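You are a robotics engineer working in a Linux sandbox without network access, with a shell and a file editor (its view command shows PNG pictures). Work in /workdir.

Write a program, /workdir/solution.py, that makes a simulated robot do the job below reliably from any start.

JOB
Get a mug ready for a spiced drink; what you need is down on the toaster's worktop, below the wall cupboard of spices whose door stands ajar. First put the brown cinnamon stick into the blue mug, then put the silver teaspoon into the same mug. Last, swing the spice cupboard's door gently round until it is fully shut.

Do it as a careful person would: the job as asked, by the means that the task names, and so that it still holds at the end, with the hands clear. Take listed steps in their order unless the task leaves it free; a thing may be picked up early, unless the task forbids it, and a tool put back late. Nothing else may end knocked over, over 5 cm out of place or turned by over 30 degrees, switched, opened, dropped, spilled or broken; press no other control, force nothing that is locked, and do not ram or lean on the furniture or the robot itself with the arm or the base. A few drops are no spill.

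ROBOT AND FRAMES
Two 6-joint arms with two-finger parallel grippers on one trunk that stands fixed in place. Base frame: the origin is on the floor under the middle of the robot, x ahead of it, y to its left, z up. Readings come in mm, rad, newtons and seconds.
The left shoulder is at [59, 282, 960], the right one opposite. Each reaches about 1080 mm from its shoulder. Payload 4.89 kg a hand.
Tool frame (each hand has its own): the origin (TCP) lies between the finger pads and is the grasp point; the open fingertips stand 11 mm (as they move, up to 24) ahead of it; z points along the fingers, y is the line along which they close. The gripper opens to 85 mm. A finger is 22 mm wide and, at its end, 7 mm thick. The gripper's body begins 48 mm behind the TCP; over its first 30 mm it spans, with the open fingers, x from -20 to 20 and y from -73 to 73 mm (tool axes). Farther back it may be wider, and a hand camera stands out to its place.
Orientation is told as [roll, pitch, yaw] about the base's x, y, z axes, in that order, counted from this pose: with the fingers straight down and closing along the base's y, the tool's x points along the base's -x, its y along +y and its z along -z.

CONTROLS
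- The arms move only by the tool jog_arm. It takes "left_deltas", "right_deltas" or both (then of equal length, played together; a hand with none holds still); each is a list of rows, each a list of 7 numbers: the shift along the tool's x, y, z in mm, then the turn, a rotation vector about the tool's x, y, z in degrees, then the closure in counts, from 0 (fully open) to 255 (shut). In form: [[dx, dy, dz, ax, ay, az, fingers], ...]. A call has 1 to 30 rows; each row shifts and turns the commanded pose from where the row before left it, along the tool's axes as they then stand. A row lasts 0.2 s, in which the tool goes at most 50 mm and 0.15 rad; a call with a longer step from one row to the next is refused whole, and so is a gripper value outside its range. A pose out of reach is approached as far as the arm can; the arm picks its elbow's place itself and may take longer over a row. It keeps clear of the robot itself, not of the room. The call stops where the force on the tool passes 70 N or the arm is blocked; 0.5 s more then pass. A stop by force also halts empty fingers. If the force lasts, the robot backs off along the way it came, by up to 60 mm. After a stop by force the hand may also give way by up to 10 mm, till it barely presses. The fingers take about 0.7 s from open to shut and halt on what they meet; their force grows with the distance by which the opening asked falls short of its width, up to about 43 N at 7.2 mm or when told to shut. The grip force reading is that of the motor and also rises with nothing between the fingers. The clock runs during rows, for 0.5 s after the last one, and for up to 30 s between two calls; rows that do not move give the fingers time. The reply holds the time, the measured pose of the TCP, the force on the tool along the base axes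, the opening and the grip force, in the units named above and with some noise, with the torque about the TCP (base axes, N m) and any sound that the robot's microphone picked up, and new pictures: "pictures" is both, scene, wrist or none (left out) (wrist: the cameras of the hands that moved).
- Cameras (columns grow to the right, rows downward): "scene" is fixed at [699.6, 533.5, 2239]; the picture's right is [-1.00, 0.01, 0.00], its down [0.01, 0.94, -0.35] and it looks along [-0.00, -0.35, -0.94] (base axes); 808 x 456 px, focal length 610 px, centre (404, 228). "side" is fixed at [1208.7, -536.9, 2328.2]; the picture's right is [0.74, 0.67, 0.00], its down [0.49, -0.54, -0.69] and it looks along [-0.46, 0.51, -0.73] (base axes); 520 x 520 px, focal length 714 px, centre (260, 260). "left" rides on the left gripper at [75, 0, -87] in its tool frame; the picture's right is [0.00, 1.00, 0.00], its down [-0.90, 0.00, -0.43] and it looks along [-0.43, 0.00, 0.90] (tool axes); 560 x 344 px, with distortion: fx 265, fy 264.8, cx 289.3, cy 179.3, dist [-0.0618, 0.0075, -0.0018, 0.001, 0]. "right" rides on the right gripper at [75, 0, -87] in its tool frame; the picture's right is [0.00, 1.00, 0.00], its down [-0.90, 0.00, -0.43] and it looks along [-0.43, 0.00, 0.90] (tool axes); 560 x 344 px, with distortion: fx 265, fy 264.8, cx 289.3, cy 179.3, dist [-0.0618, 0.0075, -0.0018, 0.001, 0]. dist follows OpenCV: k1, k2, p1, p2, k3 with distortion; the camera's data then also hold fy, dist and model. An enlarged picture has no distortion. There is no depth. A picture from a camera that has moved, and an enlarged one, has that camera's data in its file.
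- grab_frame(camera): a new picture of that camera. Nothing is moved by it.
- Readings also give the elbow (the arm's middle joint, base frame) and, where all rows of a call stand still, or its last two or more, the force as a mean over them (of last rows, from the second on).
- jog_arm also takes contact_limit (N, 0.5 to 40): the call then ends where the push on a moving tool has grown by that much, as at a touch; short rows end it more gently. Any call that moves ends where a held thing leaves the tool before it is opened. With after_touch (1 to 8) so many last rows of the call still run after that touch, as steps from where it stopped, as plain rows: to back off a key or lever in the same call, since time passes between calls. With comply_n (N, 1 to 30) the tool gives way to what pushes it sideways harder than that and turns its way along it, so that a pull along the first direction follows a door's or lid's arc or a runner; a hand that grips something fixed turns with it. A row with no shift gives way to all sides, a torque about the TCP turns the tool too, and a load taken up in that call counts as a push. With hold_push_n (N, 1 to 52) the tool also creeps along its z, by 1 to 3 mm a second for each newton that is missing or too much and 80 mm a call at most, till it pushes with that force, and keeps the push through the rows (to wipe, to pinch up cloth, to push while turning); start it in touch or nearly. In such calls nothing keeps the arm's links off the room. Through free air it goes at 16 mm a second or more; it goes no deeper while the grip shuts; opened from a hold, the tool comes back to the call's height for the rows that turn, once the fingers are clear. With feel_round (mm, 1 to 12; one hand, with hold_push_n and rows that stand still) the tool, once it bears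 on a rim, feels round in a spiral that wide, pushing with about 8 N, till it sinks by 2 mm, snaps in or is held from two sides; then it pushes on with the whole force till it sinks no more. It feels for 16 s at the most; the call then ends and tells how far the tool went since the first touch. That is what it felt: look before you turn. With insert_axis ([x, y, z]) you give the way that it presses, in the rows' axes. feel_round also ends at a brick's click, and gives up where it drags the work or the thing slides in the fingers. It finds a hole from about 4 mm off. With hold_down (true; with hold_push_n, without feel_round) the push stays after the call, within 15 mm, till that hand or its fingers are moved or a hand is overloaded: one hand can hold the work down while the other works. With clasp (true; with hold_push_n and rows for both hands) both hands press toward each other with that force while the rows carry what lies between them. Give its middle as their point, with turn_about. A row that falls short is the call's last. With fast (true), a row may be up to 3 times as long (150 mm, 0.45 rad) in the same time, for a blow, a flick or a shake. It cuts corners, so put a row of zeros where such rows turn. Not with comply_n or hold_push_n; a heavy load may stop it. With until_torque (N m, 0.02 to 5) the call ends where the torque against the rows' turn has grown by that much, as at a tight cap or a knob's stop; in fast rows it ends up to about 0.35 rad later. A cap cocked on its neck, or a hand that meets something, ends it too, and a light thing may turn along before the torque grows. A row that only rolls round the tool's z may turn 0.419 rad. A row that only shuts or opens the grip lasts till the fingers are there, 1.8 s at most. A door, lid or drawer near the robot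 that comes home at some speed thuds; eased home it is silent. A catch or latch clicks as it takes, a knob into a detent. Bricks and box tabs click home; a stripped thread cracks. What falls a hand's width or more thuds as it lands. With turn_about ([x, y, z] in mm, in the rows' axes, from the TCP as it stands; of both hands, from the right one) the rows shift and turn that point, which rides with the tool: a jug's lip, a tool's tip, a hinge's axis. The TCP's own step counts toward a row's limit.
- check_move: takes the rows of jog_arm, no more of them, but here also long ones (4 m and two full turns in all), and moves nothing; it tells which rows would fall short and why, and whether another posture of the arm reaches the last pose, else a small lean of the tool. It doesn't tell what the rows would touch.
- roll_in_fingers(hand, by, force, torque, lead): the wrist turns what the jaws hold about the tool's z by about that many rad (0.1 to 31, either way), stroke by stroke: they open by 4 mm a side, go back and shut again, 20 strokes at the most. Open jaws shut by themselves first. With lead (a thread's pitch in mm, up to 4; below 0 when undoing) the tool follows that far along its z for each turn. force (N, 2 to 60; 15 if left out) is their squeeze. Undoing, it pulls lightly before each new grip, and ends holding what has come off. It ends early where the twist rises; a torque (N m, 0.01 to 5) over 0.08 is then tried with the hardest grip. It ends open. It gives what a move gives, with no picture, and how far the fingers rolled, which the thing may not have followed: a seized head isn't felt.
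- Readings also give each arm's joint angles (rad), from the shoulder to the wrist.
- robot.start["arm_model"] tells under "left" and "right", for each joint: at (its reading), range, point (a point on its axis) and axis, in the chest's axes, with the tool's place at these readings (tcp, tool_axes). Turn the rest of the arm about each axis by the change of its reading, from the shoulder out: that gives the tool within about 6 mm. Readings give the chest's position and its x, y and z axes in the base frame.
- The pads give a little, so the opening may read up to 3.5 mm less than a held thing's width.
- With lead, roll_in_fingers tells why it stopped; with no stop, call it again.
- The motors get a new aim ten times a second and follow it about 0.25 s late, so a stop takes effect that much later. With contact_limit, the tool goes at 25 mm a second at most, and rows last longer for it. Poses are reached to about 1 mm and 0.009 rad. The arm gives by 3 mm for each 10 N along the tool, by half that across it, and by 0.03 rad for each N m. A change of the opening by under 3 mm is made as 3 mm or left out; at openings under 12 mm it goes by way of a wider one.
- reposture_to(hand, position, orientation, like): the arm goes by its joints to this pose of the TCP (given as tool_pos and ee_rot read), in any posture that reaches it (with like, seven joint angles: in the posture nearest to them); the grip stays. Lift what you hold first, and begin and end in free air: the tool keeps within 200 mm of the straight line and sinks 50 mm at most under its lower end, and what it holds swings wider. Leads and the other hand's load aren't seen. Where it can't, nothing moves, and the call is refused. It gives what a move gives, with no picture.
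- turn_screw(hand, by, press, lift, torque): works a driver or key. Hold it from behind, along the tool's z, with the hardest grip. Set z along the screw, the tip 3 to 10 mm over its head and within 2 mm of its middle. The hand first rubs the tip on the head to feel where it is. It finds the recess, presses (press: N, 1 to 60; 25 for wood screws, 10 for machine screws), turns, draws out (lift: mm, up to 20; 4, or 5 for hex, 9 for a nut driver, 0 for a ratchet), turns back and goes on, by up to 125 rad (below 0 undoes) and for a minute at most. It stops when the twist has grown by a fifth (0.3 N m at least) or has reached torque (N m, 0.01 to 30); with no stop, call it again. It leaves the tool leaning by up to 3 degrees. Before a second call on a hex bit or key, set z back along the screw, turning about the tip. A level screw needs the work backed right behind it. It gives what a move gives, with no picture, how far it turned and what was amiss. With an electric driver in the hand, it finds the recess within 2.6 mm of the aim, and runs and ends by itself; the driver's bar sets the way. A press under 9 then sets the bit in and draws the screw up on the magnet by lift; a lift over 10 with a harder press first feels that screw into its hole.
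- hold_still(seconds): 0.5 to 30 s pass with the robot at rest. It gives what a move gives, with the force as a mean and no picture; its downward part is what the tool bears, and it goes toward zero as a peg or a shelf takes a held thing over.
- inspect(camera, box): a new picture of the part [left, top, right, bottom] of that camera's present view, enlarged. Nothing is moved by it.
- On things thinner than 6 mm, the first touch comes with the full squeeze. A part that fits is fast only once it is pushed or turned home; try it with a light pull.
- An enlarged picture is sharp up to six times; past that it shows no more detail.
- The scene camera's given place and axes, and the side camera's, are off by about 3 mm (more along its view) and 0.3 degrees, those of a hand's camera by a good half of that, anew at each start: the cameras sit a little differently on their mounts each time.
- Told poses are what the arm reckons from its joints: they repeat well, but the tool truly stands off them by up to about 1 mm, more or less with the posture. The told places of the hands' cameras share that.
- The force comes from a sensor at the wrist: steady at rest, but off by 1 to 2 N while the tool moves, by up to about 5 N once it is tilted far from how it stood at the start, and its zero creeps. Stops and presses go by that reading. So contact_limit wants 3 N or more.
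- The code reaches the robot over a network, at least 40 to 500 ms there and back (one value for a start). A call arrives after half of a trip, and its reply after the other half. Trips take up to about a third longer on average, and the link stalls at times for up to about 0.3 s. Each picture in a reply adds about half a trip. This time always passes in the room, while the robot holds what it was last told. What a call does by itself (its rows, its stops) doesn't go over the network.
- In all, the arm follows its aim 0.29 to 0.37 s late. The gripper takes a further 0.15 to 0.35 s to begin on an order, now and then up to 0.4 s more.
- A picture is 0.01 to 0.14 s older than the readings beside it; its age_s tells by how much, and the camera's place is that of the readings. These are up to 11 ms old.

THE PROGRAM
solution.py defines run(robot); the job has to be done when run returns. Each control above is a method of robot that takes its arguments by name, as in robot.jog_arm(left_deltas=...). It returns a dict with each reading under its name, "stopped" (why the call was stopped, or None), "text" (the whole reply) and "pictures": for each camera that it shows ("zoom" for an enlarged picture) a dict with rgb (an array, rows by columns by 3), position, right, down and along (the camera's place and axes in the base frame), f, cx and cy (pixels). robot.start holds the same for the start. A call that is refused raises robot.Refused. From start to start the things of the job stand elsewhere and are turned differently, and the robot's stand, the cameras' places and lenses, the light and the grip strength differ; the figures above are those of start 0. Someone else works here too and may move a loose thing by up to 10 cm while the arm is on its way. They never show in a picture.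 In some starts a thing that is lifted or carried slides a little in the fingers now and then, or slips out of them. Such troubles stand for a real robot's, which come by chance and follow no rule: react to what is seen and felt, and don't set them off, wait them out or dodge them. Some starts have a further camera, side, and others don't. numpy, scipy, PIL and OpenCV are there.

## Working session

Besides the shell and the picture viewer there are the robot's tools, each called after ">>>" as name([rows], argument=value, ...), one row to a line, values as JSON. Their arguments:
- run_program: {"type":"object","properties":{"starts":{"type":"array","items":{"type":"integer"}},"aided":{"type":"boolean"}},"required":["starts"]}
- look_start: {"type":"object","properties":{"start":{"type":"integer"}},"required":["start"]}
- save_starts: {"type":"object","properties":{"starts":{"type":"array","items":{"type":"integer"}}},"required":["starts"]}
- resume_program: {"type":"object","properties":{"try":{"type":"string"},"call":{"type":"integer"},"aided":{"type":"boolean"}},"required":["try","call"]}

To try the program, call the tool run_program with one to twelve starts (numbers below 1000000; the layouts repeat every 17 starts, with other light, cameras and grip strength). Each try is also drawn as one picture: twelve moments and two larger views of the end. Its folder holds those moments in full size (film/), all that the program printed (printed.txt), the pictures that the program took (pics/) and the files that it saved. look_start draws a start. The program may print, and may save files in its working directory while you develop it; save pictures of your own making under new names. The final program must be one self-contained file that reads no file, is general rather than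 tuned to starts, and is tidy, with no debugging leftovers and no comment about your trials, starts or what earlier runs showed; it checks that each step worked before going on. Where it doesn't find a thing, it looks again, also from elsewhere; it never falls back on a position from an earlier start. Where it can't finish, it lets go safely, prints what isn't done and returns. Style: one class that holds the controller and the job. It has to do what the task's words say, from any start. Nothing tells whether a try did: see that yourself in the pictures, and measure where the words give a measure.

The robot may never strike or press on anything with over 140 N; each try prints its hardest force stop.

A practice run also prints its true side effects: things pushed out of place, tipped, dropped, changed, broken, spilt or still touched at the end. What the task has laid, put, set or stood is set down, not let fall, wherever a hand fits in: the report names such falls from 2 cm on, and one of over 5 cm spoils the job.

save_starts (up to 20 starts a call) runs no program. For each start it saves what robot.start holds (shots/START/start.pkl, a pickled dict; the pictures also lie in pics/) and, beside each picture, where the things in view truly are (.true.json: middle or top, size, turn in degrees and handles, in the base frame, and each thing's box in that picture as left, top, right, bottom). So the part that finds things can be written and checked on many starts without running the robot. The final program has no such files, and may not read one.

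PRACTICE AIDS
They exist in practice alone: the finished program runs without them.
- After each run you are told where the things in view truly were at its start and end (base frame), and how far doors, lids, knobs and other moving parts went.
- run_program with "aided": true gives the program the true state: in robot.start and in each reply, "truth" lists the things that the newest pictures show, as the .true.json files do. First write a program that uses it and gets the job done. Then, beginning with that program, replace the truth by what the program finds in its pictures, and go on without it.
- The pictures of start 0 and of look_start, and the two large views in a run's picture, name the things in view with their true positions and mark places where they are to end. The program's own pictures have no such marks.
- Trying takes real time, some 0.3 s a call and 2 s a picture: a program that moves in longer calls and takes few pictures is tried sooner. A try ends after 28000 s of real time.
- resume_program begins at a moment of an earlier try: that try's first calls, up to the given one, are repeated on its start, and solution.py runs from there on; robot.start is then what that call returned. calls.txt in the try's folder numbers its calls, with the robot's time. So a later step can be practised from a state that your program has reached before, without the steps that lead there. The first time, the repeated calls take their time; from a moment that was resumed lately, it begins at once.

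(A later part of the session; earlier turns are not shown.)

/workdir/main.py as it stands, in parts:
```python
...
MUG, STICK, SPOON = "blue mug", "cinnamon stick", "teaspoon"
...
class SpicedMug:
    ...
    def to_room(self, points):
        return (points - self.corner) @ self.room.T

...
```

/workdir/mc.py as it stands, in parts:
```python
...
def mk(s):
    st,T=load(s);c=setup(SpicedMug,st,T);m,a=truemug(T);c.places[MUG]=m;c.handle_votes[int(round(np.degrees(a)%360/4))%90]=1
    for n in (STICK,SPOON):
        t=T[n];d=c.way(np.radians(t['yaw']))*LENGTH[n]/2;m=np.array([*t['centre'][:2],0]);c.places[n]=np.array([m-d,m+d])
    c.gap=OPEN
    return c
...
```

```bash
cd /workdir && python3 rep.py 014; cat runs/014_start11/dev.txt | cut -c1-200
```

```text
014_start6 s P:cinn[-55 -42] r35 in:T P:teas[-151 -20] r57 in:T door:35.7 click door:None | held 2,1
014_start7 P:cinn[162 -34] r27 in:T P:teas[133  0] r26 in:T door:34.3 click door:None | held 2,1
014_start8 P:cinn[ 39 -50] r26 in:T P:teas[-35 -10] r19 NOPLAN s in:T door:34.3 click door:None | held 2,1
014_start11 P:cinn[158 -50] r25 in:T P:teas[-105 -20] r24 miss s P:teas[-109 -20] r26 in:T door:34.8 click door:None | held 2,1
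014_start12 P:cinn[-41 -50] r23 in:T P:teas[ 73 -20] r13 in:T door:35.7 click door:None | held 3,1
014_start13 s P:cinn[113 -42] r37 in:T P:teas[ 52 -10] r34 in:T door:35.7 click door:None | held 6,9
014_start15 P:cinn[132 -50] r34 in:T P:teas[-119 -20] r53 in:T door:35.7 click door:None | held 2,1
  OBS0 find_room  | blue 0.69 v1.0 SEEN e3.2 | cinn 0.87 v1.0 SEEN e0.8,0.1,-0 | teas 0.59 v0.8 SEEN e-0.8,-1.7,-3
t6 look_at 18 [ 636.  525. 1089.] [10. 15.] w 29.6 0.1   
  OBS1 look_at  | blue 0.84 v1.0 SEEN e1.6 | cinn 0.98 v1.0 SEEN e1.2,2.6,-0 | teas 0.40 v0.4  e-1.8,2.7,9
t13 look_at 21 [ 826.  149. 1002.] [-19.  25.] w 29.6 0.1   
  OBS2 look_at  | blue 0.11 v0.6   | cinn 0.21 v0.0   | teas 0.61 v0.9 SEEN e-2.7,-3.0,-1
PICK cinnamon stick cost 52 [158. -50.] room 25
t20 pick 22 [672. 117. 971.] [76.  2.] w 29.6 0.0   
t26 pick 22 [682. 315. 974.] [158. -50.] w 29.6 0.1   
  OBS3 pick  | blue 0.08 v0.8   | cinn 0.96 v1.0 SEEN e-0.6,1.4,-0 | teas 0.65 v0.9 SEEN e3.3,1.2,-3
t28 pick 1 [684. 316. 974.] [158. -50.] w 29.6 0.0   
t30 touch_down 7 [684. 315. 939.] [158. -50.] w 29.6 0.0   
t33 touch_down 14 [684. 316. 933.] [158. -50.] w 29.6 0.1 row 14 (left hand): the force on the tool changed by as much as   
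t34 touch_down 2 [684. 315. 935.] [158. -50.] w 29.6 0.1   
t37 pick 4 [684. 315. 936.] [158. -50.] w 10.0 16.7   HELD d [ 0. -0.  0.] tilt -0
t40 pick 9 [683. 315. 975.] [158. -50.] w 10.0 17.3   HELD d [ 0. -0.  0.] tilt -0
PICKED True
t45 look_at 19 [ 658.  399. 1005.] [ 82. -22.] w 10.0 17.2   HELD d [ 0. -0.  1.] tilt 0
t49 look_at 19 [ 607.  518. 1135.] [10. 15.] w 10.0 17.3   HELD d [0. 0. 1.] tilt -0
  OBS4 look_at  | blue 0.82 v0.9 SEEN e1.7 | teas 0.58 v0.8 SEEN e-0.3,-3.6,-1
t53 come_over_mug 6 [ 646.  524. 1108.] [10. 19.] w 10.0 16.5   HELD d [0. 1. 0.] tilt 0
t58 stand_in_mug 23 [ 643.  524. 1017.] [10. 19.] w 10.0 17.2   HELD d [-0.  0.  0.] tilt 0
t63 stand_in_mug 20 [643. 524. 999.] [10. 19.] w 10.0 16.3 row 18 (left hand): the force on the tool changed by as much as   HELD d [-0.  1.  1.] tilt 1
   CHANGED cinnamon stick [648.0, 526.0, 953.0] 9.0 -> [651.0, 526.0, 952.0] 9.0 64
t64 stand_in_mug 4 [643. 524. 999.] [10. 19.] w 20.4 0.0   
t68 stand_in_mug 14 [ 646.  524. 1108.] [10. 19.] w 20.4 0.1   
t70 look_at 5 [ 635.  522. 1089.] [10. 15.] w 30.4 0.1   
  OBS5 look_at  | blue 0.86 v1.0 SEEN e0.9 | cinn 0.23 v0.0   | teas 0.40 v0.4  e-1.4,0.4,5
INMUG cinnamon stick True [651.0, 526.0, 952.0]
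t77 look_at 21 [827. 145. 999.] [-20.  25.] w 30.4 0.2   
  OBS6 look_at  | blue 0.10 v0.6   | teas 0.59 v0.9 SEEN e-2.4,-2.8,-1
PICK teaspoon cost 29 [-105.  -20.] room 24
t85 pick 21 [834.  96. 977.] [-105.  -20.] w 30.4 0.1   
  OBS7 pick  | blue 0.07 v0.6   | teas 0.60 v0.9 SEEN e-1.5,2.1,-2
t87 pick 1 [837.  94. 977.] [-105.  -20.] w 30.4 0.1   
   CHANGED teaspoon [848.0, 141.0, 913.0] -104.0 -> [888.0, 200.0, 913.0] -109.0 1
t89 touch_down 8 [837.  94. 941.] [-105.  -20.] w 30.4 0.0   
t93 touch_down 13 [837.  94. 936.] [-106.  -20.] w 30.4 0.1   
t94 touch_down 1 [837.  94. 936.] [-106.  -20.] w 30.0 0.0   
t96 pick 4 [837.  95. 936.] [-106.  -20.] w 0.0 27.0   
t98 pick 4 [837.  95. 936.] [-106.  -20.] w 30.0 0.1   
t101 pick 9 [837.  95. 975.] [-106.  -20.] w 30.0 0.1   
PICKED False
t108 search 27 [ 595.  295. 1083.] [12. 35.] w 30.0 0.0   
  OBS8 search  | blue 0.67 v0.7 SEEN e1.7 | teas 0.62 v1.0 SEEN e-0.4,-3.4,-3
t113 look_at 16 [864. 208. 999.] [-15.  25.] w 30.0 0.0   
  OBS9 look_at  | blue 0.09 v0.5   | teas 0.66 v1.0 SEEN e-1.8,-2.5,-0
PICK teaspoon cost 27 [-109.  -20.] room 26
t121 pick 24 [870. 156. 978.] [-109.  -20.] w 30.0 0.1   
  OBS10 pick  | blue 0.07 v0.5   | teas 0.64 v1.0 SEEN e-1.4,3.2,-2
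t123 pick 1 [874. 154. 977.] [-111.  -20.] w 30.0 0.0   
t125 touch_down 8 [874. 154. 942.] [-111.  -20.] w 30.0 0.0   
t129 touch_down 13 [874. 153. 936.] [-111.  -20.] w 30.0 0.1 row 13 (left hand): the force on the tool changed by as much as   
t130 touch_down 2 [874. 153. 938.] [-111.  -20.] w 30.0 0.0   
t132 pick 4 [874. 153. 938.] [-111.  -20.] w 12.0 36.0   HELD d [-1. -2.  0.] tilt 1
t135 pick 9 [874. 153. 978.] [-111.  -20.] w 12.0 36.5   HELD d [-1. -1.  0.] tilt 1
PICKED True
t141 look_at 22 [ 497.  297. 1042.] [-87.  -5.] w 12.0 36.0   HELD d [-2. -1.  1.] tilt -1
t146 look_at 22 [ 621.  520. 1112.] [10. 15.] w 12.0 36.5   HELD d [-2. -1.  0.] tilt -1
  OBS11 look_at  | blue 0.70 v0.8 SEEN e1.9
t150 come_over_mug 13 [ 628.  520. 1146.] [10. 63.] w 12.0 35.7   HELD d [-2. -1.  1.] tilt -1
t156 stand_in_mug 23 [ 624.  520. 1056.] [10. 63.] w 12.0 35.1   HELD d [-2. -1.  1.] tilt -1
   CHANGED cinnamon stick [651.0, 526.0, 952.0] 9.0 -> [654.0, 527.0, 953.0] 10.0 70
t161 stand_in_mug 20 [ 624.  520. 1034.] [10. 63.] w 12.0 35.5 row 20 (left hand): the force on the tool changed by as much as   HELD d [-2. -1.  0.] tilt -1
   CHANGED teaspoon [643.0, 523.0, 984.0] 18.0 -> [649.0, 524.0, 973.0] 4.0 56
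t163 stand_in_mug 4 [ 624.  520. 1034.] [10. 63.] w 20.0 0.1   
t166 stand_in_mug 14 [ 628.  522. 1146.] [10. 63.] w 20.0 0.0   
t170 look_at 13 [ 607.  517. 1135.] [10. 15.] w 30.0 0.0   
  OBS12 look_at  | blue 0.83 v1.0 SEEN e1.7 | teas 0.26 v0.3  
INMUG teaspoon True [649.0, 524.0, 973.0]
DOOR 34.8
t177 shut_door 23 [ 658.  243. 1384.] [57. 55.] w 0.0 29.2   
   DOORMOVED 28.9
t182 shut_door 23 [ 675.  329. 1384.] [54. 55.] w 0.0 28.9   
   DOORMOVED 16.6
t188 shut_door 23 [ 705.  412. 1384.] [43. 55.] w 0.0 29.1   
   DOORMOVED -0.0
t193 shut_door 23 [ 750.  486. 1385.] [33. 55.] w 0.0 28.9  click 
t198 shut_door 19 [ 769.  508. 1384.] [31. 55.] w 0.0 28.4   
t200 shut_door 19 [ 771.  509. 1384.] [31. 55.] w 0.0 29.0 row 6 (left hand): the force on the tool changed by as much as w  
t203 shut_door 13 [ 683.  425. 1384.] [30. 55.] w 0.0 29.0   
DOOR None
```

View /workdir/runs/014_start11/film.png

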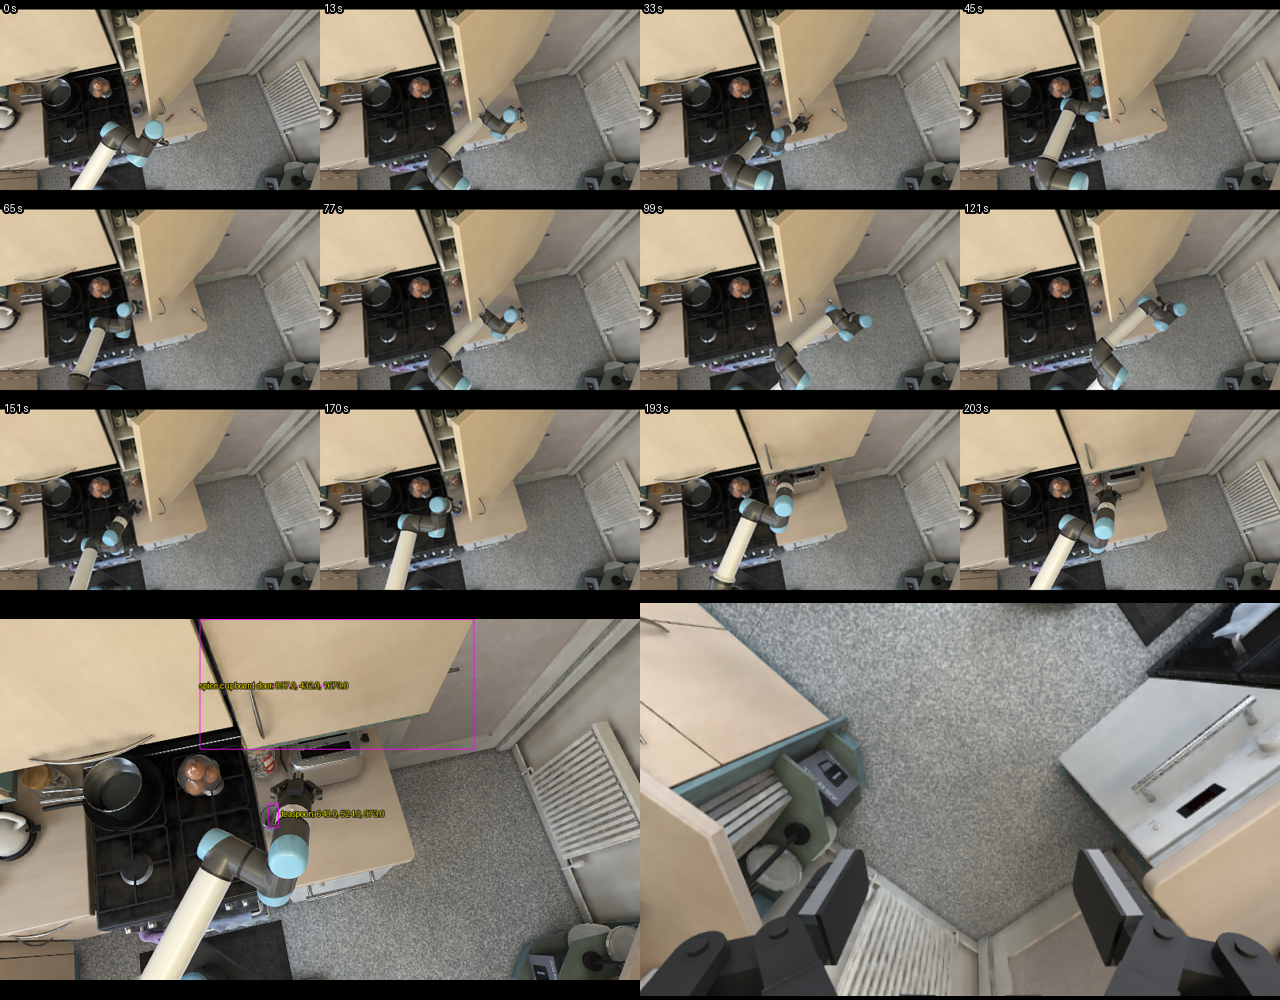

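```bash
cd /workdir && cat mc.py; echo ----; cat lib.py; echo ---; cat logs.py; echo ---; cat t8.py; echo ---; cat t9.py
```

```text
from logs import *
from main import *
import main,time,sys
def mk(s):
    st,T=load(s);c=setup(SpicedMug,st,T);m,a=truemug(T);c.places[MUG]=m;c.handle_votes[int(round(np.degrees(a)%360/4))%90]=1
    for n in (STICK,SPOON):
        t=T[n];d=c.way(np.radians(t['yaw']))*LENGTH[n]/2;m=np.array([*t['centre'][:2],0]);c.places[n]=np.array([m-d,m+d])
    c.gap=OPEN
    return c
def trial(c,names=(STICK,SPOON),plan=True):
    out='';pose=c.viewpoint(c.places[MUG]+MUG_RIM*UP,180,TURNS,LEANS);out+='view %s r%.0f'%(np.degrees(pose[3:]).round(),c.clearance(pose,OPEN).min())
    for n in names:
        g=c.tail_grips(n);c.load=None;c.gap=OPEN
        if g:
            cost,p,l=g[0];out+=' | %s c%.0f %s in%.0f r%.0f'%(n[:4],cost,np.degrees(p[3:]).round(),np.linalg.norm(l[2]-[-11,0,24.5]),c.room_to_grip(p[None],n)[0])
            if plan:
                if c.plan(pose,p+HOVER*RISE) is None: out+=' X1'
                c.load=l;c.gap=7
                ins=c.insertion(l)[0][0];v=c.viewpoint(c.places[MUG]+MUG_RIM*UP,180,TURNS+np.degrees(ins[3]-c.bearing(c.places[MUG]-c.base)),LEANS)
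                if c.plan(p+HOVER*RISE,v) is None: out+=' X2'
                if c.plan(v,ins) is None: out+=' X3'
                c.load=None
        else:
            g=c.middle_grips(n)
            if not g: out+=' | %s NONE'%n[:4]
            else:
                cost,p,l=g[0];b=c.better_place(p,l);out+=' | %s MID c%.0f %s r%.0f -> %s'%(n[:4],cost,np.degrees(p[3:]).round(),c.room_to_grip(p[None],n)[0],'NOPLACE' if b is None else (c.to_room(b[:3])[:2].round(),np.degrees(b[3]).round()))
        del c.places[n]
    return out
if __name__=='__main__':
    for s in range(17):
        c=mk(s);t=time.time();o=trial(c);h=c.door_hold();c.stood={SPOON};c.gap=0;v=c.viewpoint(c.places[MUG]+MUG_RIM*UP,180,TURNS,LEANS);pa=c.plan(v,c.at_door(c.door,45,*h));print(s,o,'| door',None if pa is None else c.clearance(pa,0).min(1).round(),'%.0fs'%(time.time()-t),flush=True)
----
import pickle,json,glob,numpy as np,cv2
from mont import mont
def load(s):
    st=pickle.load(open(f'shots/{s}/start.pkl','rb'))
    T={}
    for f in glob.glob(f'shots/{s}/pics/*.true.json'):
        for t in json.load(open(f))['things']: T[t['name']]=t
    return st,T
def proj(p,P):
    d=np.asarray(P,float)-p['position']
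    z=d@np.array(p['along']);x=d@np.array(p['right'])/z;y=d@np.array(p['down'])/z
    ok=z>1
    if 'dist' in p:
        k1,k2,p1,p2,k3=p['dist'];r2=x*x+y*y;g=1+k1*r2+k2*r2*r2+k3*r2**3
        x,y=x*g+2*p1*x*y+p2*(r2+2*x*x),y*g+p1*(r2+2*y*y)+2*p2*x*y
    return np.stack([np.where(ok,p['f']*x+p['cx'],-1e4),np.where(ok,p.get('fy',p['f'])*y+p['cy'],-1e4)],-1)
def ray(p,uv):
    uv=np.asarray(uv,float)
    xd=(uv[...,0]-p['cx'])/p['f'];yd=(uv[...,1]-p['cy'])/p.get('fy',p['f']);x,y=xd,yd
    if 'dist' in p:
        k1,k2,p1,p2,k3=p['dist']
        for _ in range(10):
            r2=x*x+y*y;g=1+k1*r2+k2*r2*r2+k3*r2**3
            x,y=(xd-2*p1*x*y-p2*(r2+2*x*x))/g,(yd-p1*(r2+2*y*y)-2*p2*x*y)/g
    return x[...,None]*np.array(p['right'])+y[...,None]*np.array(p['down'])+np.array(p['along'])
def hit(p,uv,z):
    r=ray(p,uv);return p['position']+r*((z-p['position'][2])/r[...,2])[...,None]
U=np.array([1,-1,0])/2**.5;W=np.array([1,1,0])/2**.5;Z=np.array([0,0,1.])
def piv(T): return np.array(T['spice cupboard door']['pivot'])
def rect(p,o,z,a=(-700,200),b=(-550,400),res=1):
    A,B=np.meshgrid(np.arange(a[0],a[1],res),np.arange(b[1],b[0],-res))
    P=o+A[...,None]*U+B[...,None]*W+z*Z
    uv=proj(p,P).astype(np.float32)
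    im=cv2.remap(p['rgb'][...,::-1],uv[...,0],uv[...,1],cv2.INTER_CUBIC)
    for x in range(int(np.ceil(a[0]/100))*100,a[1],100):
        X=int((x-a[0])/res);cv2.line(im,(X,0),(X,im.shape[0]),(0,255,0),1);cv2.putText(im,str(x),(X+2,12),0,.4,(0,255,255))
    for y in range(int(np.ceil(b[0]/100))*100,b[1],100):
        Y=int((b[1]-y)/res);cv2.line(im,(0,Y),(im.shape[1],Y),(0,255,0),1);cv2.putText(im,str(y),(2,Y-2),0,.4,(0,255,255))
    return im
def loadpic(f):
    p=json.load(open(f.replace('.png','.json')))
    p={k:(np.array(v) if isinstance(v,list) else v) for k,v in p.items()}
    p['rgb']=cv2.imread(f)[...,::-1].copy();return p
---
from lib import *
import os
def items(tags=None,runs=None):
    runs=runs or sorted(glob.glob('runs/009_start*'))
    for r in runs:
        if not os.path.exists(r+'/log.pkl'): continue
        s=int(r.split('start')[1]);st,T0=load(s%17)
        for k,l in enumerate(pickle.load(open(r+'/log.pkl','rb'))):
            if (tags is None or l['tag'] in tags): yield s,k,st,T0,l
class R:
    def __init__(s,st): s.start=st
def setup(C,st,T0,l=None):
    c=C(R(st));c.room=np.array([U,W,Z]);c.corner=piv(T0)-545*U-345*W;c.door=np.radians(35)
    if l: c.state=l['state'];c.load=l['load']
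    return c
def truemug(T):
    m=T['blue mug'];a=np.radians(m['yaw']);return np.array([*m['centre'][:2],0])-19.5*np.array([np.cos(a),np.sin(a),0]),a
---
from ev import *
import sys
from multiprocessing import Pool
def work(pat):
  out=[]
  for r,k,c,l in data([pat]):
    if l['tag'] in('half','out','over') : continue
    p=l['pic'];T=l['T'];g=c.grid((-50,-50),WORKTOP+(50,90),1.0)
    def share(clear,pts): return map_coordinates(np.float32(clear),(c.to_room(pts)[:,:2]-g[0,0]).T[::-1],order=0).mean()
    m=truemug(T)[0];sc,pl,clear=c.find_mug(p,g);f=lambda at: share(clear,at+MUG_RADIUS*c.way(CIRCLE))
    out.append((MUG,r,k,l['tag'],sc,np.linalg.norm(pl-m),f(pl),f(m),np.linalg.norm(m+MUG_RIM*UP-p['position'])))
    if sc>.45 and f(pl)>.5: c.places[MUG]=pl
    maps=c.contrasts(p,g)
    for n in (STICK,SPOON):
        if n not in T or (c.load is not None and c.load[0]==n): continue
        e,ly=trueends(c,T,n);sc,en=c.find_lying(n,g,*maps[n]);f=lambda at: share(maps[n][1],np.linspace(*at,20))
        er=np.linalg.norm(en-e,axis=1).max();er2=np.linalg.norm(en[::-1]-e,axis=1).max()
        if n==STICK: er=min(er,er2)
        elif er2<25: er=-er2
        out.append((n,r,k,l['tag'],sc,er if ly else 999,f(en),f(e) if ly else 0,np.linalg.norm(e.mean(0)+TOP*UP-p['position'])))
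  return out
if __name__=='__main__':
    cv2.setNumThreads(1)
    runs=sorted(sum((glob.glob('runs/'+p+'_start*') for p in sys.argv[1:]),[]))
    with Pool(2) as P: O=sum(P.map(work,runs,1),[])
    pickle.dump(O,open('t8.pkl','wb'))
---
import pickle,numpy as np
O=pickle.load(open('t8.pkl','rb'))
f=lambda o:'%s:%d %.2f e%.0f v%.1f/%.1f d%.0f'%(o[1][1:].replace('_start','s'),o[2],*o[4:])
for n in ('blue mug','cinnamon stick','teaspoon'):
    A=[o for o in O if o[0]==n];good=[o for o in A if 0<=o[5]<20]
    print('==',n,len(A),'good',len(good),'err pct',np.percentile([o[5] for o in good if o[6]>.7],[50,90,100]).round(1))
    print('weak true:',' | '.join(f(o) for o in sorted((o for o in A if o[7]>.7),key=lambda o:o[4] if 0<=o[5]<20 else -1)[:12]))
    print('false:',' | '.join(f(o) for o in sorted((o for o in A if not 0<=o[5]<20 and o[6]>.5),key=lambda o:-o[4])[:10]))
    print('big err:',' | '.join(f(o) for o in sorted((o for o in good if o[6]>.5 and o[4]>.35),key=lambda o:-o[5])[:6]))
```

```bash
cd /workdir && cat runs/014_start8/dev.txt | cut -c1-200 | sed -n 18,60p; grep -h "CHANGED" runs/01[1-4]*/dev.txt | grep -v " 9[4-9][0-9]\.0\]" | cut -c1-140
```

```text
t44 look_at 21 [ 644.  488. 1135.] [ 7. 15.] w 10.4 21.5   HELD d [-2.  0. -1.] tilt -0
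  OBS5 look_at  | blue 0.75 v0.9 SEEN e3.3 | teas 0.84 v1.0 SEEN e2.3,-2.0,-0
t48 come_over_mug 7 [ 694.  494. 1106.] [ 7. 12.] w 10.4 21.0   HELD d [-1.  1. -1.] tilt -0
t54 stand_in_mug 23 [ 681.  493. 1016.] [ 7. 12.] w 10.4 21.1   HELD d [-2.  0. -1.] tilt 0
t58 stand_in_mug 20 [682. 493. 996.] [ 7. 12.] w 10.4 21.3 row 20 (left hand): the force on the tool changed by as much as   HELD d [-1.  1. -1.] tilt -1
   CHANGED cinnamon stick [681.0, 494.0, 951.0] 5.0 -> [684.0, 494.0, 948.0] 5.0 52
t60 stand_in_mug 4 [682. 493. 996.] [ 7. 12.] w 20.5 0.0   
t64 stand_in_mug 14 [ 693.  494. 1106.] [ 7. 12.] w 20.5 0.0   
t67 look_at 6 [ 673.  493. 1089.] [ 7. 15.] w 30.2 0.0   
  OBS6 look_at  | blue 0.83 v1.0 SEEN e2.8 | cinn 0.23 v0.0   | teas 0.86 v1.0 SEEN e2.9,-1.6,-1
INMUG cinnamon stick True [684.0, 494.0, 948.0]
PICK teaspoon cost 32 [-35. -10.] room 19
t75 pick 23 [794. 197. 975.] [-35. -10.] w 30.2 0.1   
  OBS7 pick  | blue 0.12 v0.2   | teas 0.85 v1.0 SEEN e-1.5,-0.8,0
t77 pick 1 [796. 198. 976.] [-35. -10.] w 30.2 0.2   
t79 touch_down 7 [796. 198. 941.] [-35. -10.] w 30.2 0.0   
t83 touch_down 13 [796. 199. 936.] [-35. -10.] w 30.2 0.2 row 13 (left hand): the force on the tool changed by as much as   
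t84 touch_down 2 [796. 198. 938.] [-35. -10.] w 30.2 0.0   
t86 pick 4 [796. 198. 938.] [-35. -10.] w 11.9 44.6   HELD d [-2.  1.  2.] tilt 1
t89 pick 9 [795. 198. 978.] [-35. -10.] w 11.9 43.9   HELD d [-2.  1.  2.] tilt 1
PICKED True
  NO PLAN [6.59160e+02 4.90790e+02 1.11205e+03 1.20000e-01 2.60000e-01] [[22.0, 69.0], [189.0, 50.0], [39.0, 130.0]]
t99 search 29 [ 614.  243. 1143.] [32. 25.] w 11.9 44.1   HELD d [-2.  1.  1.] tilt -1
  OBS8 search  | blue 0.67 v1.0 SEEN e6.6
t104 look_at 17 [ 658.  488. 1113.] [ 6. 15.] w 11.9 44.1   HELD d [-2.  0.  2.] tilt -0
  OBS9 look_at  | blue 0.64 v0.8 SEEN e3.4
t107 look_at 5 [ 660.  490. 1112.] [ 6. 15.] w 11.9 44.2   HELD d [-1.  1.  1.] tilt -0
  OBS10 look_at  | blue 0.63 v0.8 SEEN e3.0
t112 come_over_mug 12 [ 693.  495. 1140.] [ 7. 59.] w 11.9 43.6   HELD d [-1.  1.  1.] tilt -0
t117 stand_in_mug 24 [ 677.  492. 1050.] [ 7. 59.] w 11.9 43.9   HELD d [-1.  1.  1.] tilt 0
   CHANGED cinnamon stick [684.0, 494.0, 948.0] 5.0 -> [687.0, 495.0, 950.0] 7.0 58
t122 stand_in_mug 20 [ 676.  492. 1030.] [ 7. 59.] w 11.9 43.5 row 20 (left hand): the force on the tool changed by as much as   HELD d [-1.  1.  1.] tilt -0
   CHANGED teaspoon [683.0, 494.0, 980.0] 6.0 -> [692.0, 497.0, 975.0] 8.0 59
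t124 stand_in_mug 4 [ 676.  492. 1030.] [ 7. 59.] w 19.4 0.1   
t128 stand_in_mug 15 [ 694.  495. 1139.] [ 7. 59.] w 19.4 0.1   
t132 look_at 12 [ 645.  488. 1135.] [ 7. 15.] w 29.5 0.0   
  OBS11 look_at  | blue 0.80 v1.0 SEEN e3.2 | teas 0.17 v0.1  
INMUG teaspoon True [692.0, 497.0, 975.0]
DOOR 34.3
t139 shut_door 23 [ 664.  244. 1384.] [58. 55.] w 0.0 35.8   
   DOORMOVED 28.9
t144 shut_door 22 [ 677.  329. 1385.] [53. 55.] w 0.0 35.2   
   DOORMOVED 16.8
   CHANGED cinnamon stick [832.0, 102.0, 914.0] 38.0 -> [849.0, 185.0, 914.0] 37.0 0
   CHANGED teaspoon [878.0, 227.0, 913.0] 27.0 -> [879.0, 224.0, 913.0] 27.0 1
   CHANGED cinnamon stick [579.0, 295.0, 914.0] -34.0 -> [655.0, 258.0, 914.0] -34.0 0
   CHANGED cinnamon stick [737.0, 420.0, 914.0] -158.0 -> [734.0, 425.0, 915.0] -151.0 0
   CHANGED cinnamon stick [771.0, 145.0, 914.0] 54.0 -> [710.0, 197.0, 914.0] 49.0 0
   CHANGED cinnamon stick [839.0, 60.0, 914.0] 71.0 -> [873.0, 118.0, 914.0] 69.0 0
   CHANGED cinnamon stick [873.0, 118.0, 914.0] 69.0 -> [876.0, 117.0, 915.0] 61.0 0
   CHANGED cinnamon stick [719.0, 227.0, 918.0] 116.0 -> [784.0, 256.0, 914.0] 156.0 0
   CHANGED teaspoon [628.0, 328.0, 913.0] -47.0 -> [664.0, 409.0, 913.0] -60.0 1
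   CHANGED teaspoon [815.0, 218.0, 913.0] 78.0 -> [811.0, 219.0, 913.0] 78.0 1
   CHANGED teaspoon [715.0, 194.0, 913.0] 12.0 -> [758.0, 163.0, 913.0] 20.0 1
   CHANGED teaspoon [848.0, 141.0, 913.0] -104.0 -> [888.0, 200.0, 913.0] -109.0 1
   CHANGED teaspoon [693.0, 245.0, 913.0] -104.0 -> [754.0, 209.0, 913.0] -119.0 1
   CHANGED teaspoon [796.0, 204.0, 913.0] 130.0 -> [743.0, 289.0, 913.0] 133.0 1
```

```bash
cd /workdir && cat > t13.py <<'E'
from mc import *
for s in range(17):
    c=mk(s);m=c.to_room(c.places[MUG]);a=c.to_room(c.places[STICK]);b=c.to_room(c.places[SPOON])
    print(s,'corner',c.corner[:2].round(),'base',c.to_room(c.base)[:2].round(),'mug',m[:2].round(),'stick',a.mean(0)[:2].round(),'spoon',b.mean(0)[:2].round(),'d',[round(np.linalg.norm(x-y)) for x,y in ((m,a.mean(0)),(m,b.mean(0)),(a.mean(0),b.mean(0)))])
E
python3 t13.py
```

```text
0 corner [517. 311.] base [-400. -246.] mug [ 50. 113.] stick [104. 216.] spoon [246.  84.] d [117, 198, 194]
1 corner [517. 311.] base [-400. -246.] mug [145. 153.] stick [371.  75.] spoon [384. 181.] d [239, 241, 107]
2 corner [517. 311.] base [-400. -246.] mug [172. 220.] stick [288.  35.] spoon [136.  26.] d [218, 198, 152]
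3 corner [517. 311.] base [-400. -246.] mug [ 50. 230.] stick [221. 201.] spoon [313. 246.] d [174, 264, 102]
4 corner [447. 382.] base [-300. -247.] mug [43. 95.] stick [397.  61.] spoon [257.  52.] d [356, 218, 141]
5 corner [482. 347.] base [-349. -247.] mug [ 60. 119.] stick [456.  49.] spoon [263.  61.] d [402, 211, 193]
6 corner [482. 347.] base [-349. -247.] mug [ 67. 214.] stick [196. 151.] spoon [341.  76.] d [144, 307, 163]
7 corner [447. 382.] base [-300. -247.] mug [129. 202.] stick [325. 237.] spoon [373. 121.] d [199, 257, 126]
8 corner [447. 382.] base [-300. -247.] mug [ 84. 242.] stick [191.  30.] spoon [334. 110.] d [237, 283, 163]
9 corner [517. 311.] base [-400. -246.] mug [233. 202.] stick [483. 143.] spoon [223.  57.] d [256, 145, 273]
10 corner [482. 347.] base [-350. -247.] mug [135. 140.] stick [219.  54.] spoon [365. 195.] d [120, 237, 203]
11 corner [447. 382.] base [-300. -247.] mug [ 37. 234.] stick [250. 141.] spoon [454. 113.] d [233, 435, 206]
12 corner [447. 382.] base [-300. -247.] mug [212. 164.] stick [155.  32.] spoon [377. 170.] d [144, 165, 261]
13 corner [482. 347.] base [-349. -247.] mug [102. 246.] stick [304. 132.] spoon [189.  87.] d [232, 181, 123]
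14 corner [447. 382.] base [-300. -247.] mug [275.  51.] stick [179. 232.] spoon [450. 112.] d [205, 185, 296]
15 corner [482. 347.] base [-349. -247.] mug [148. 253.] stick [334. 138.] spoon [222.  77.] d [218, 191, 127]
16 corner [482. 347.] base [-349. -247.] mug [156. 255.] stick [345. 129.] spoon [129. 144.] d [227, 114, 216]
```

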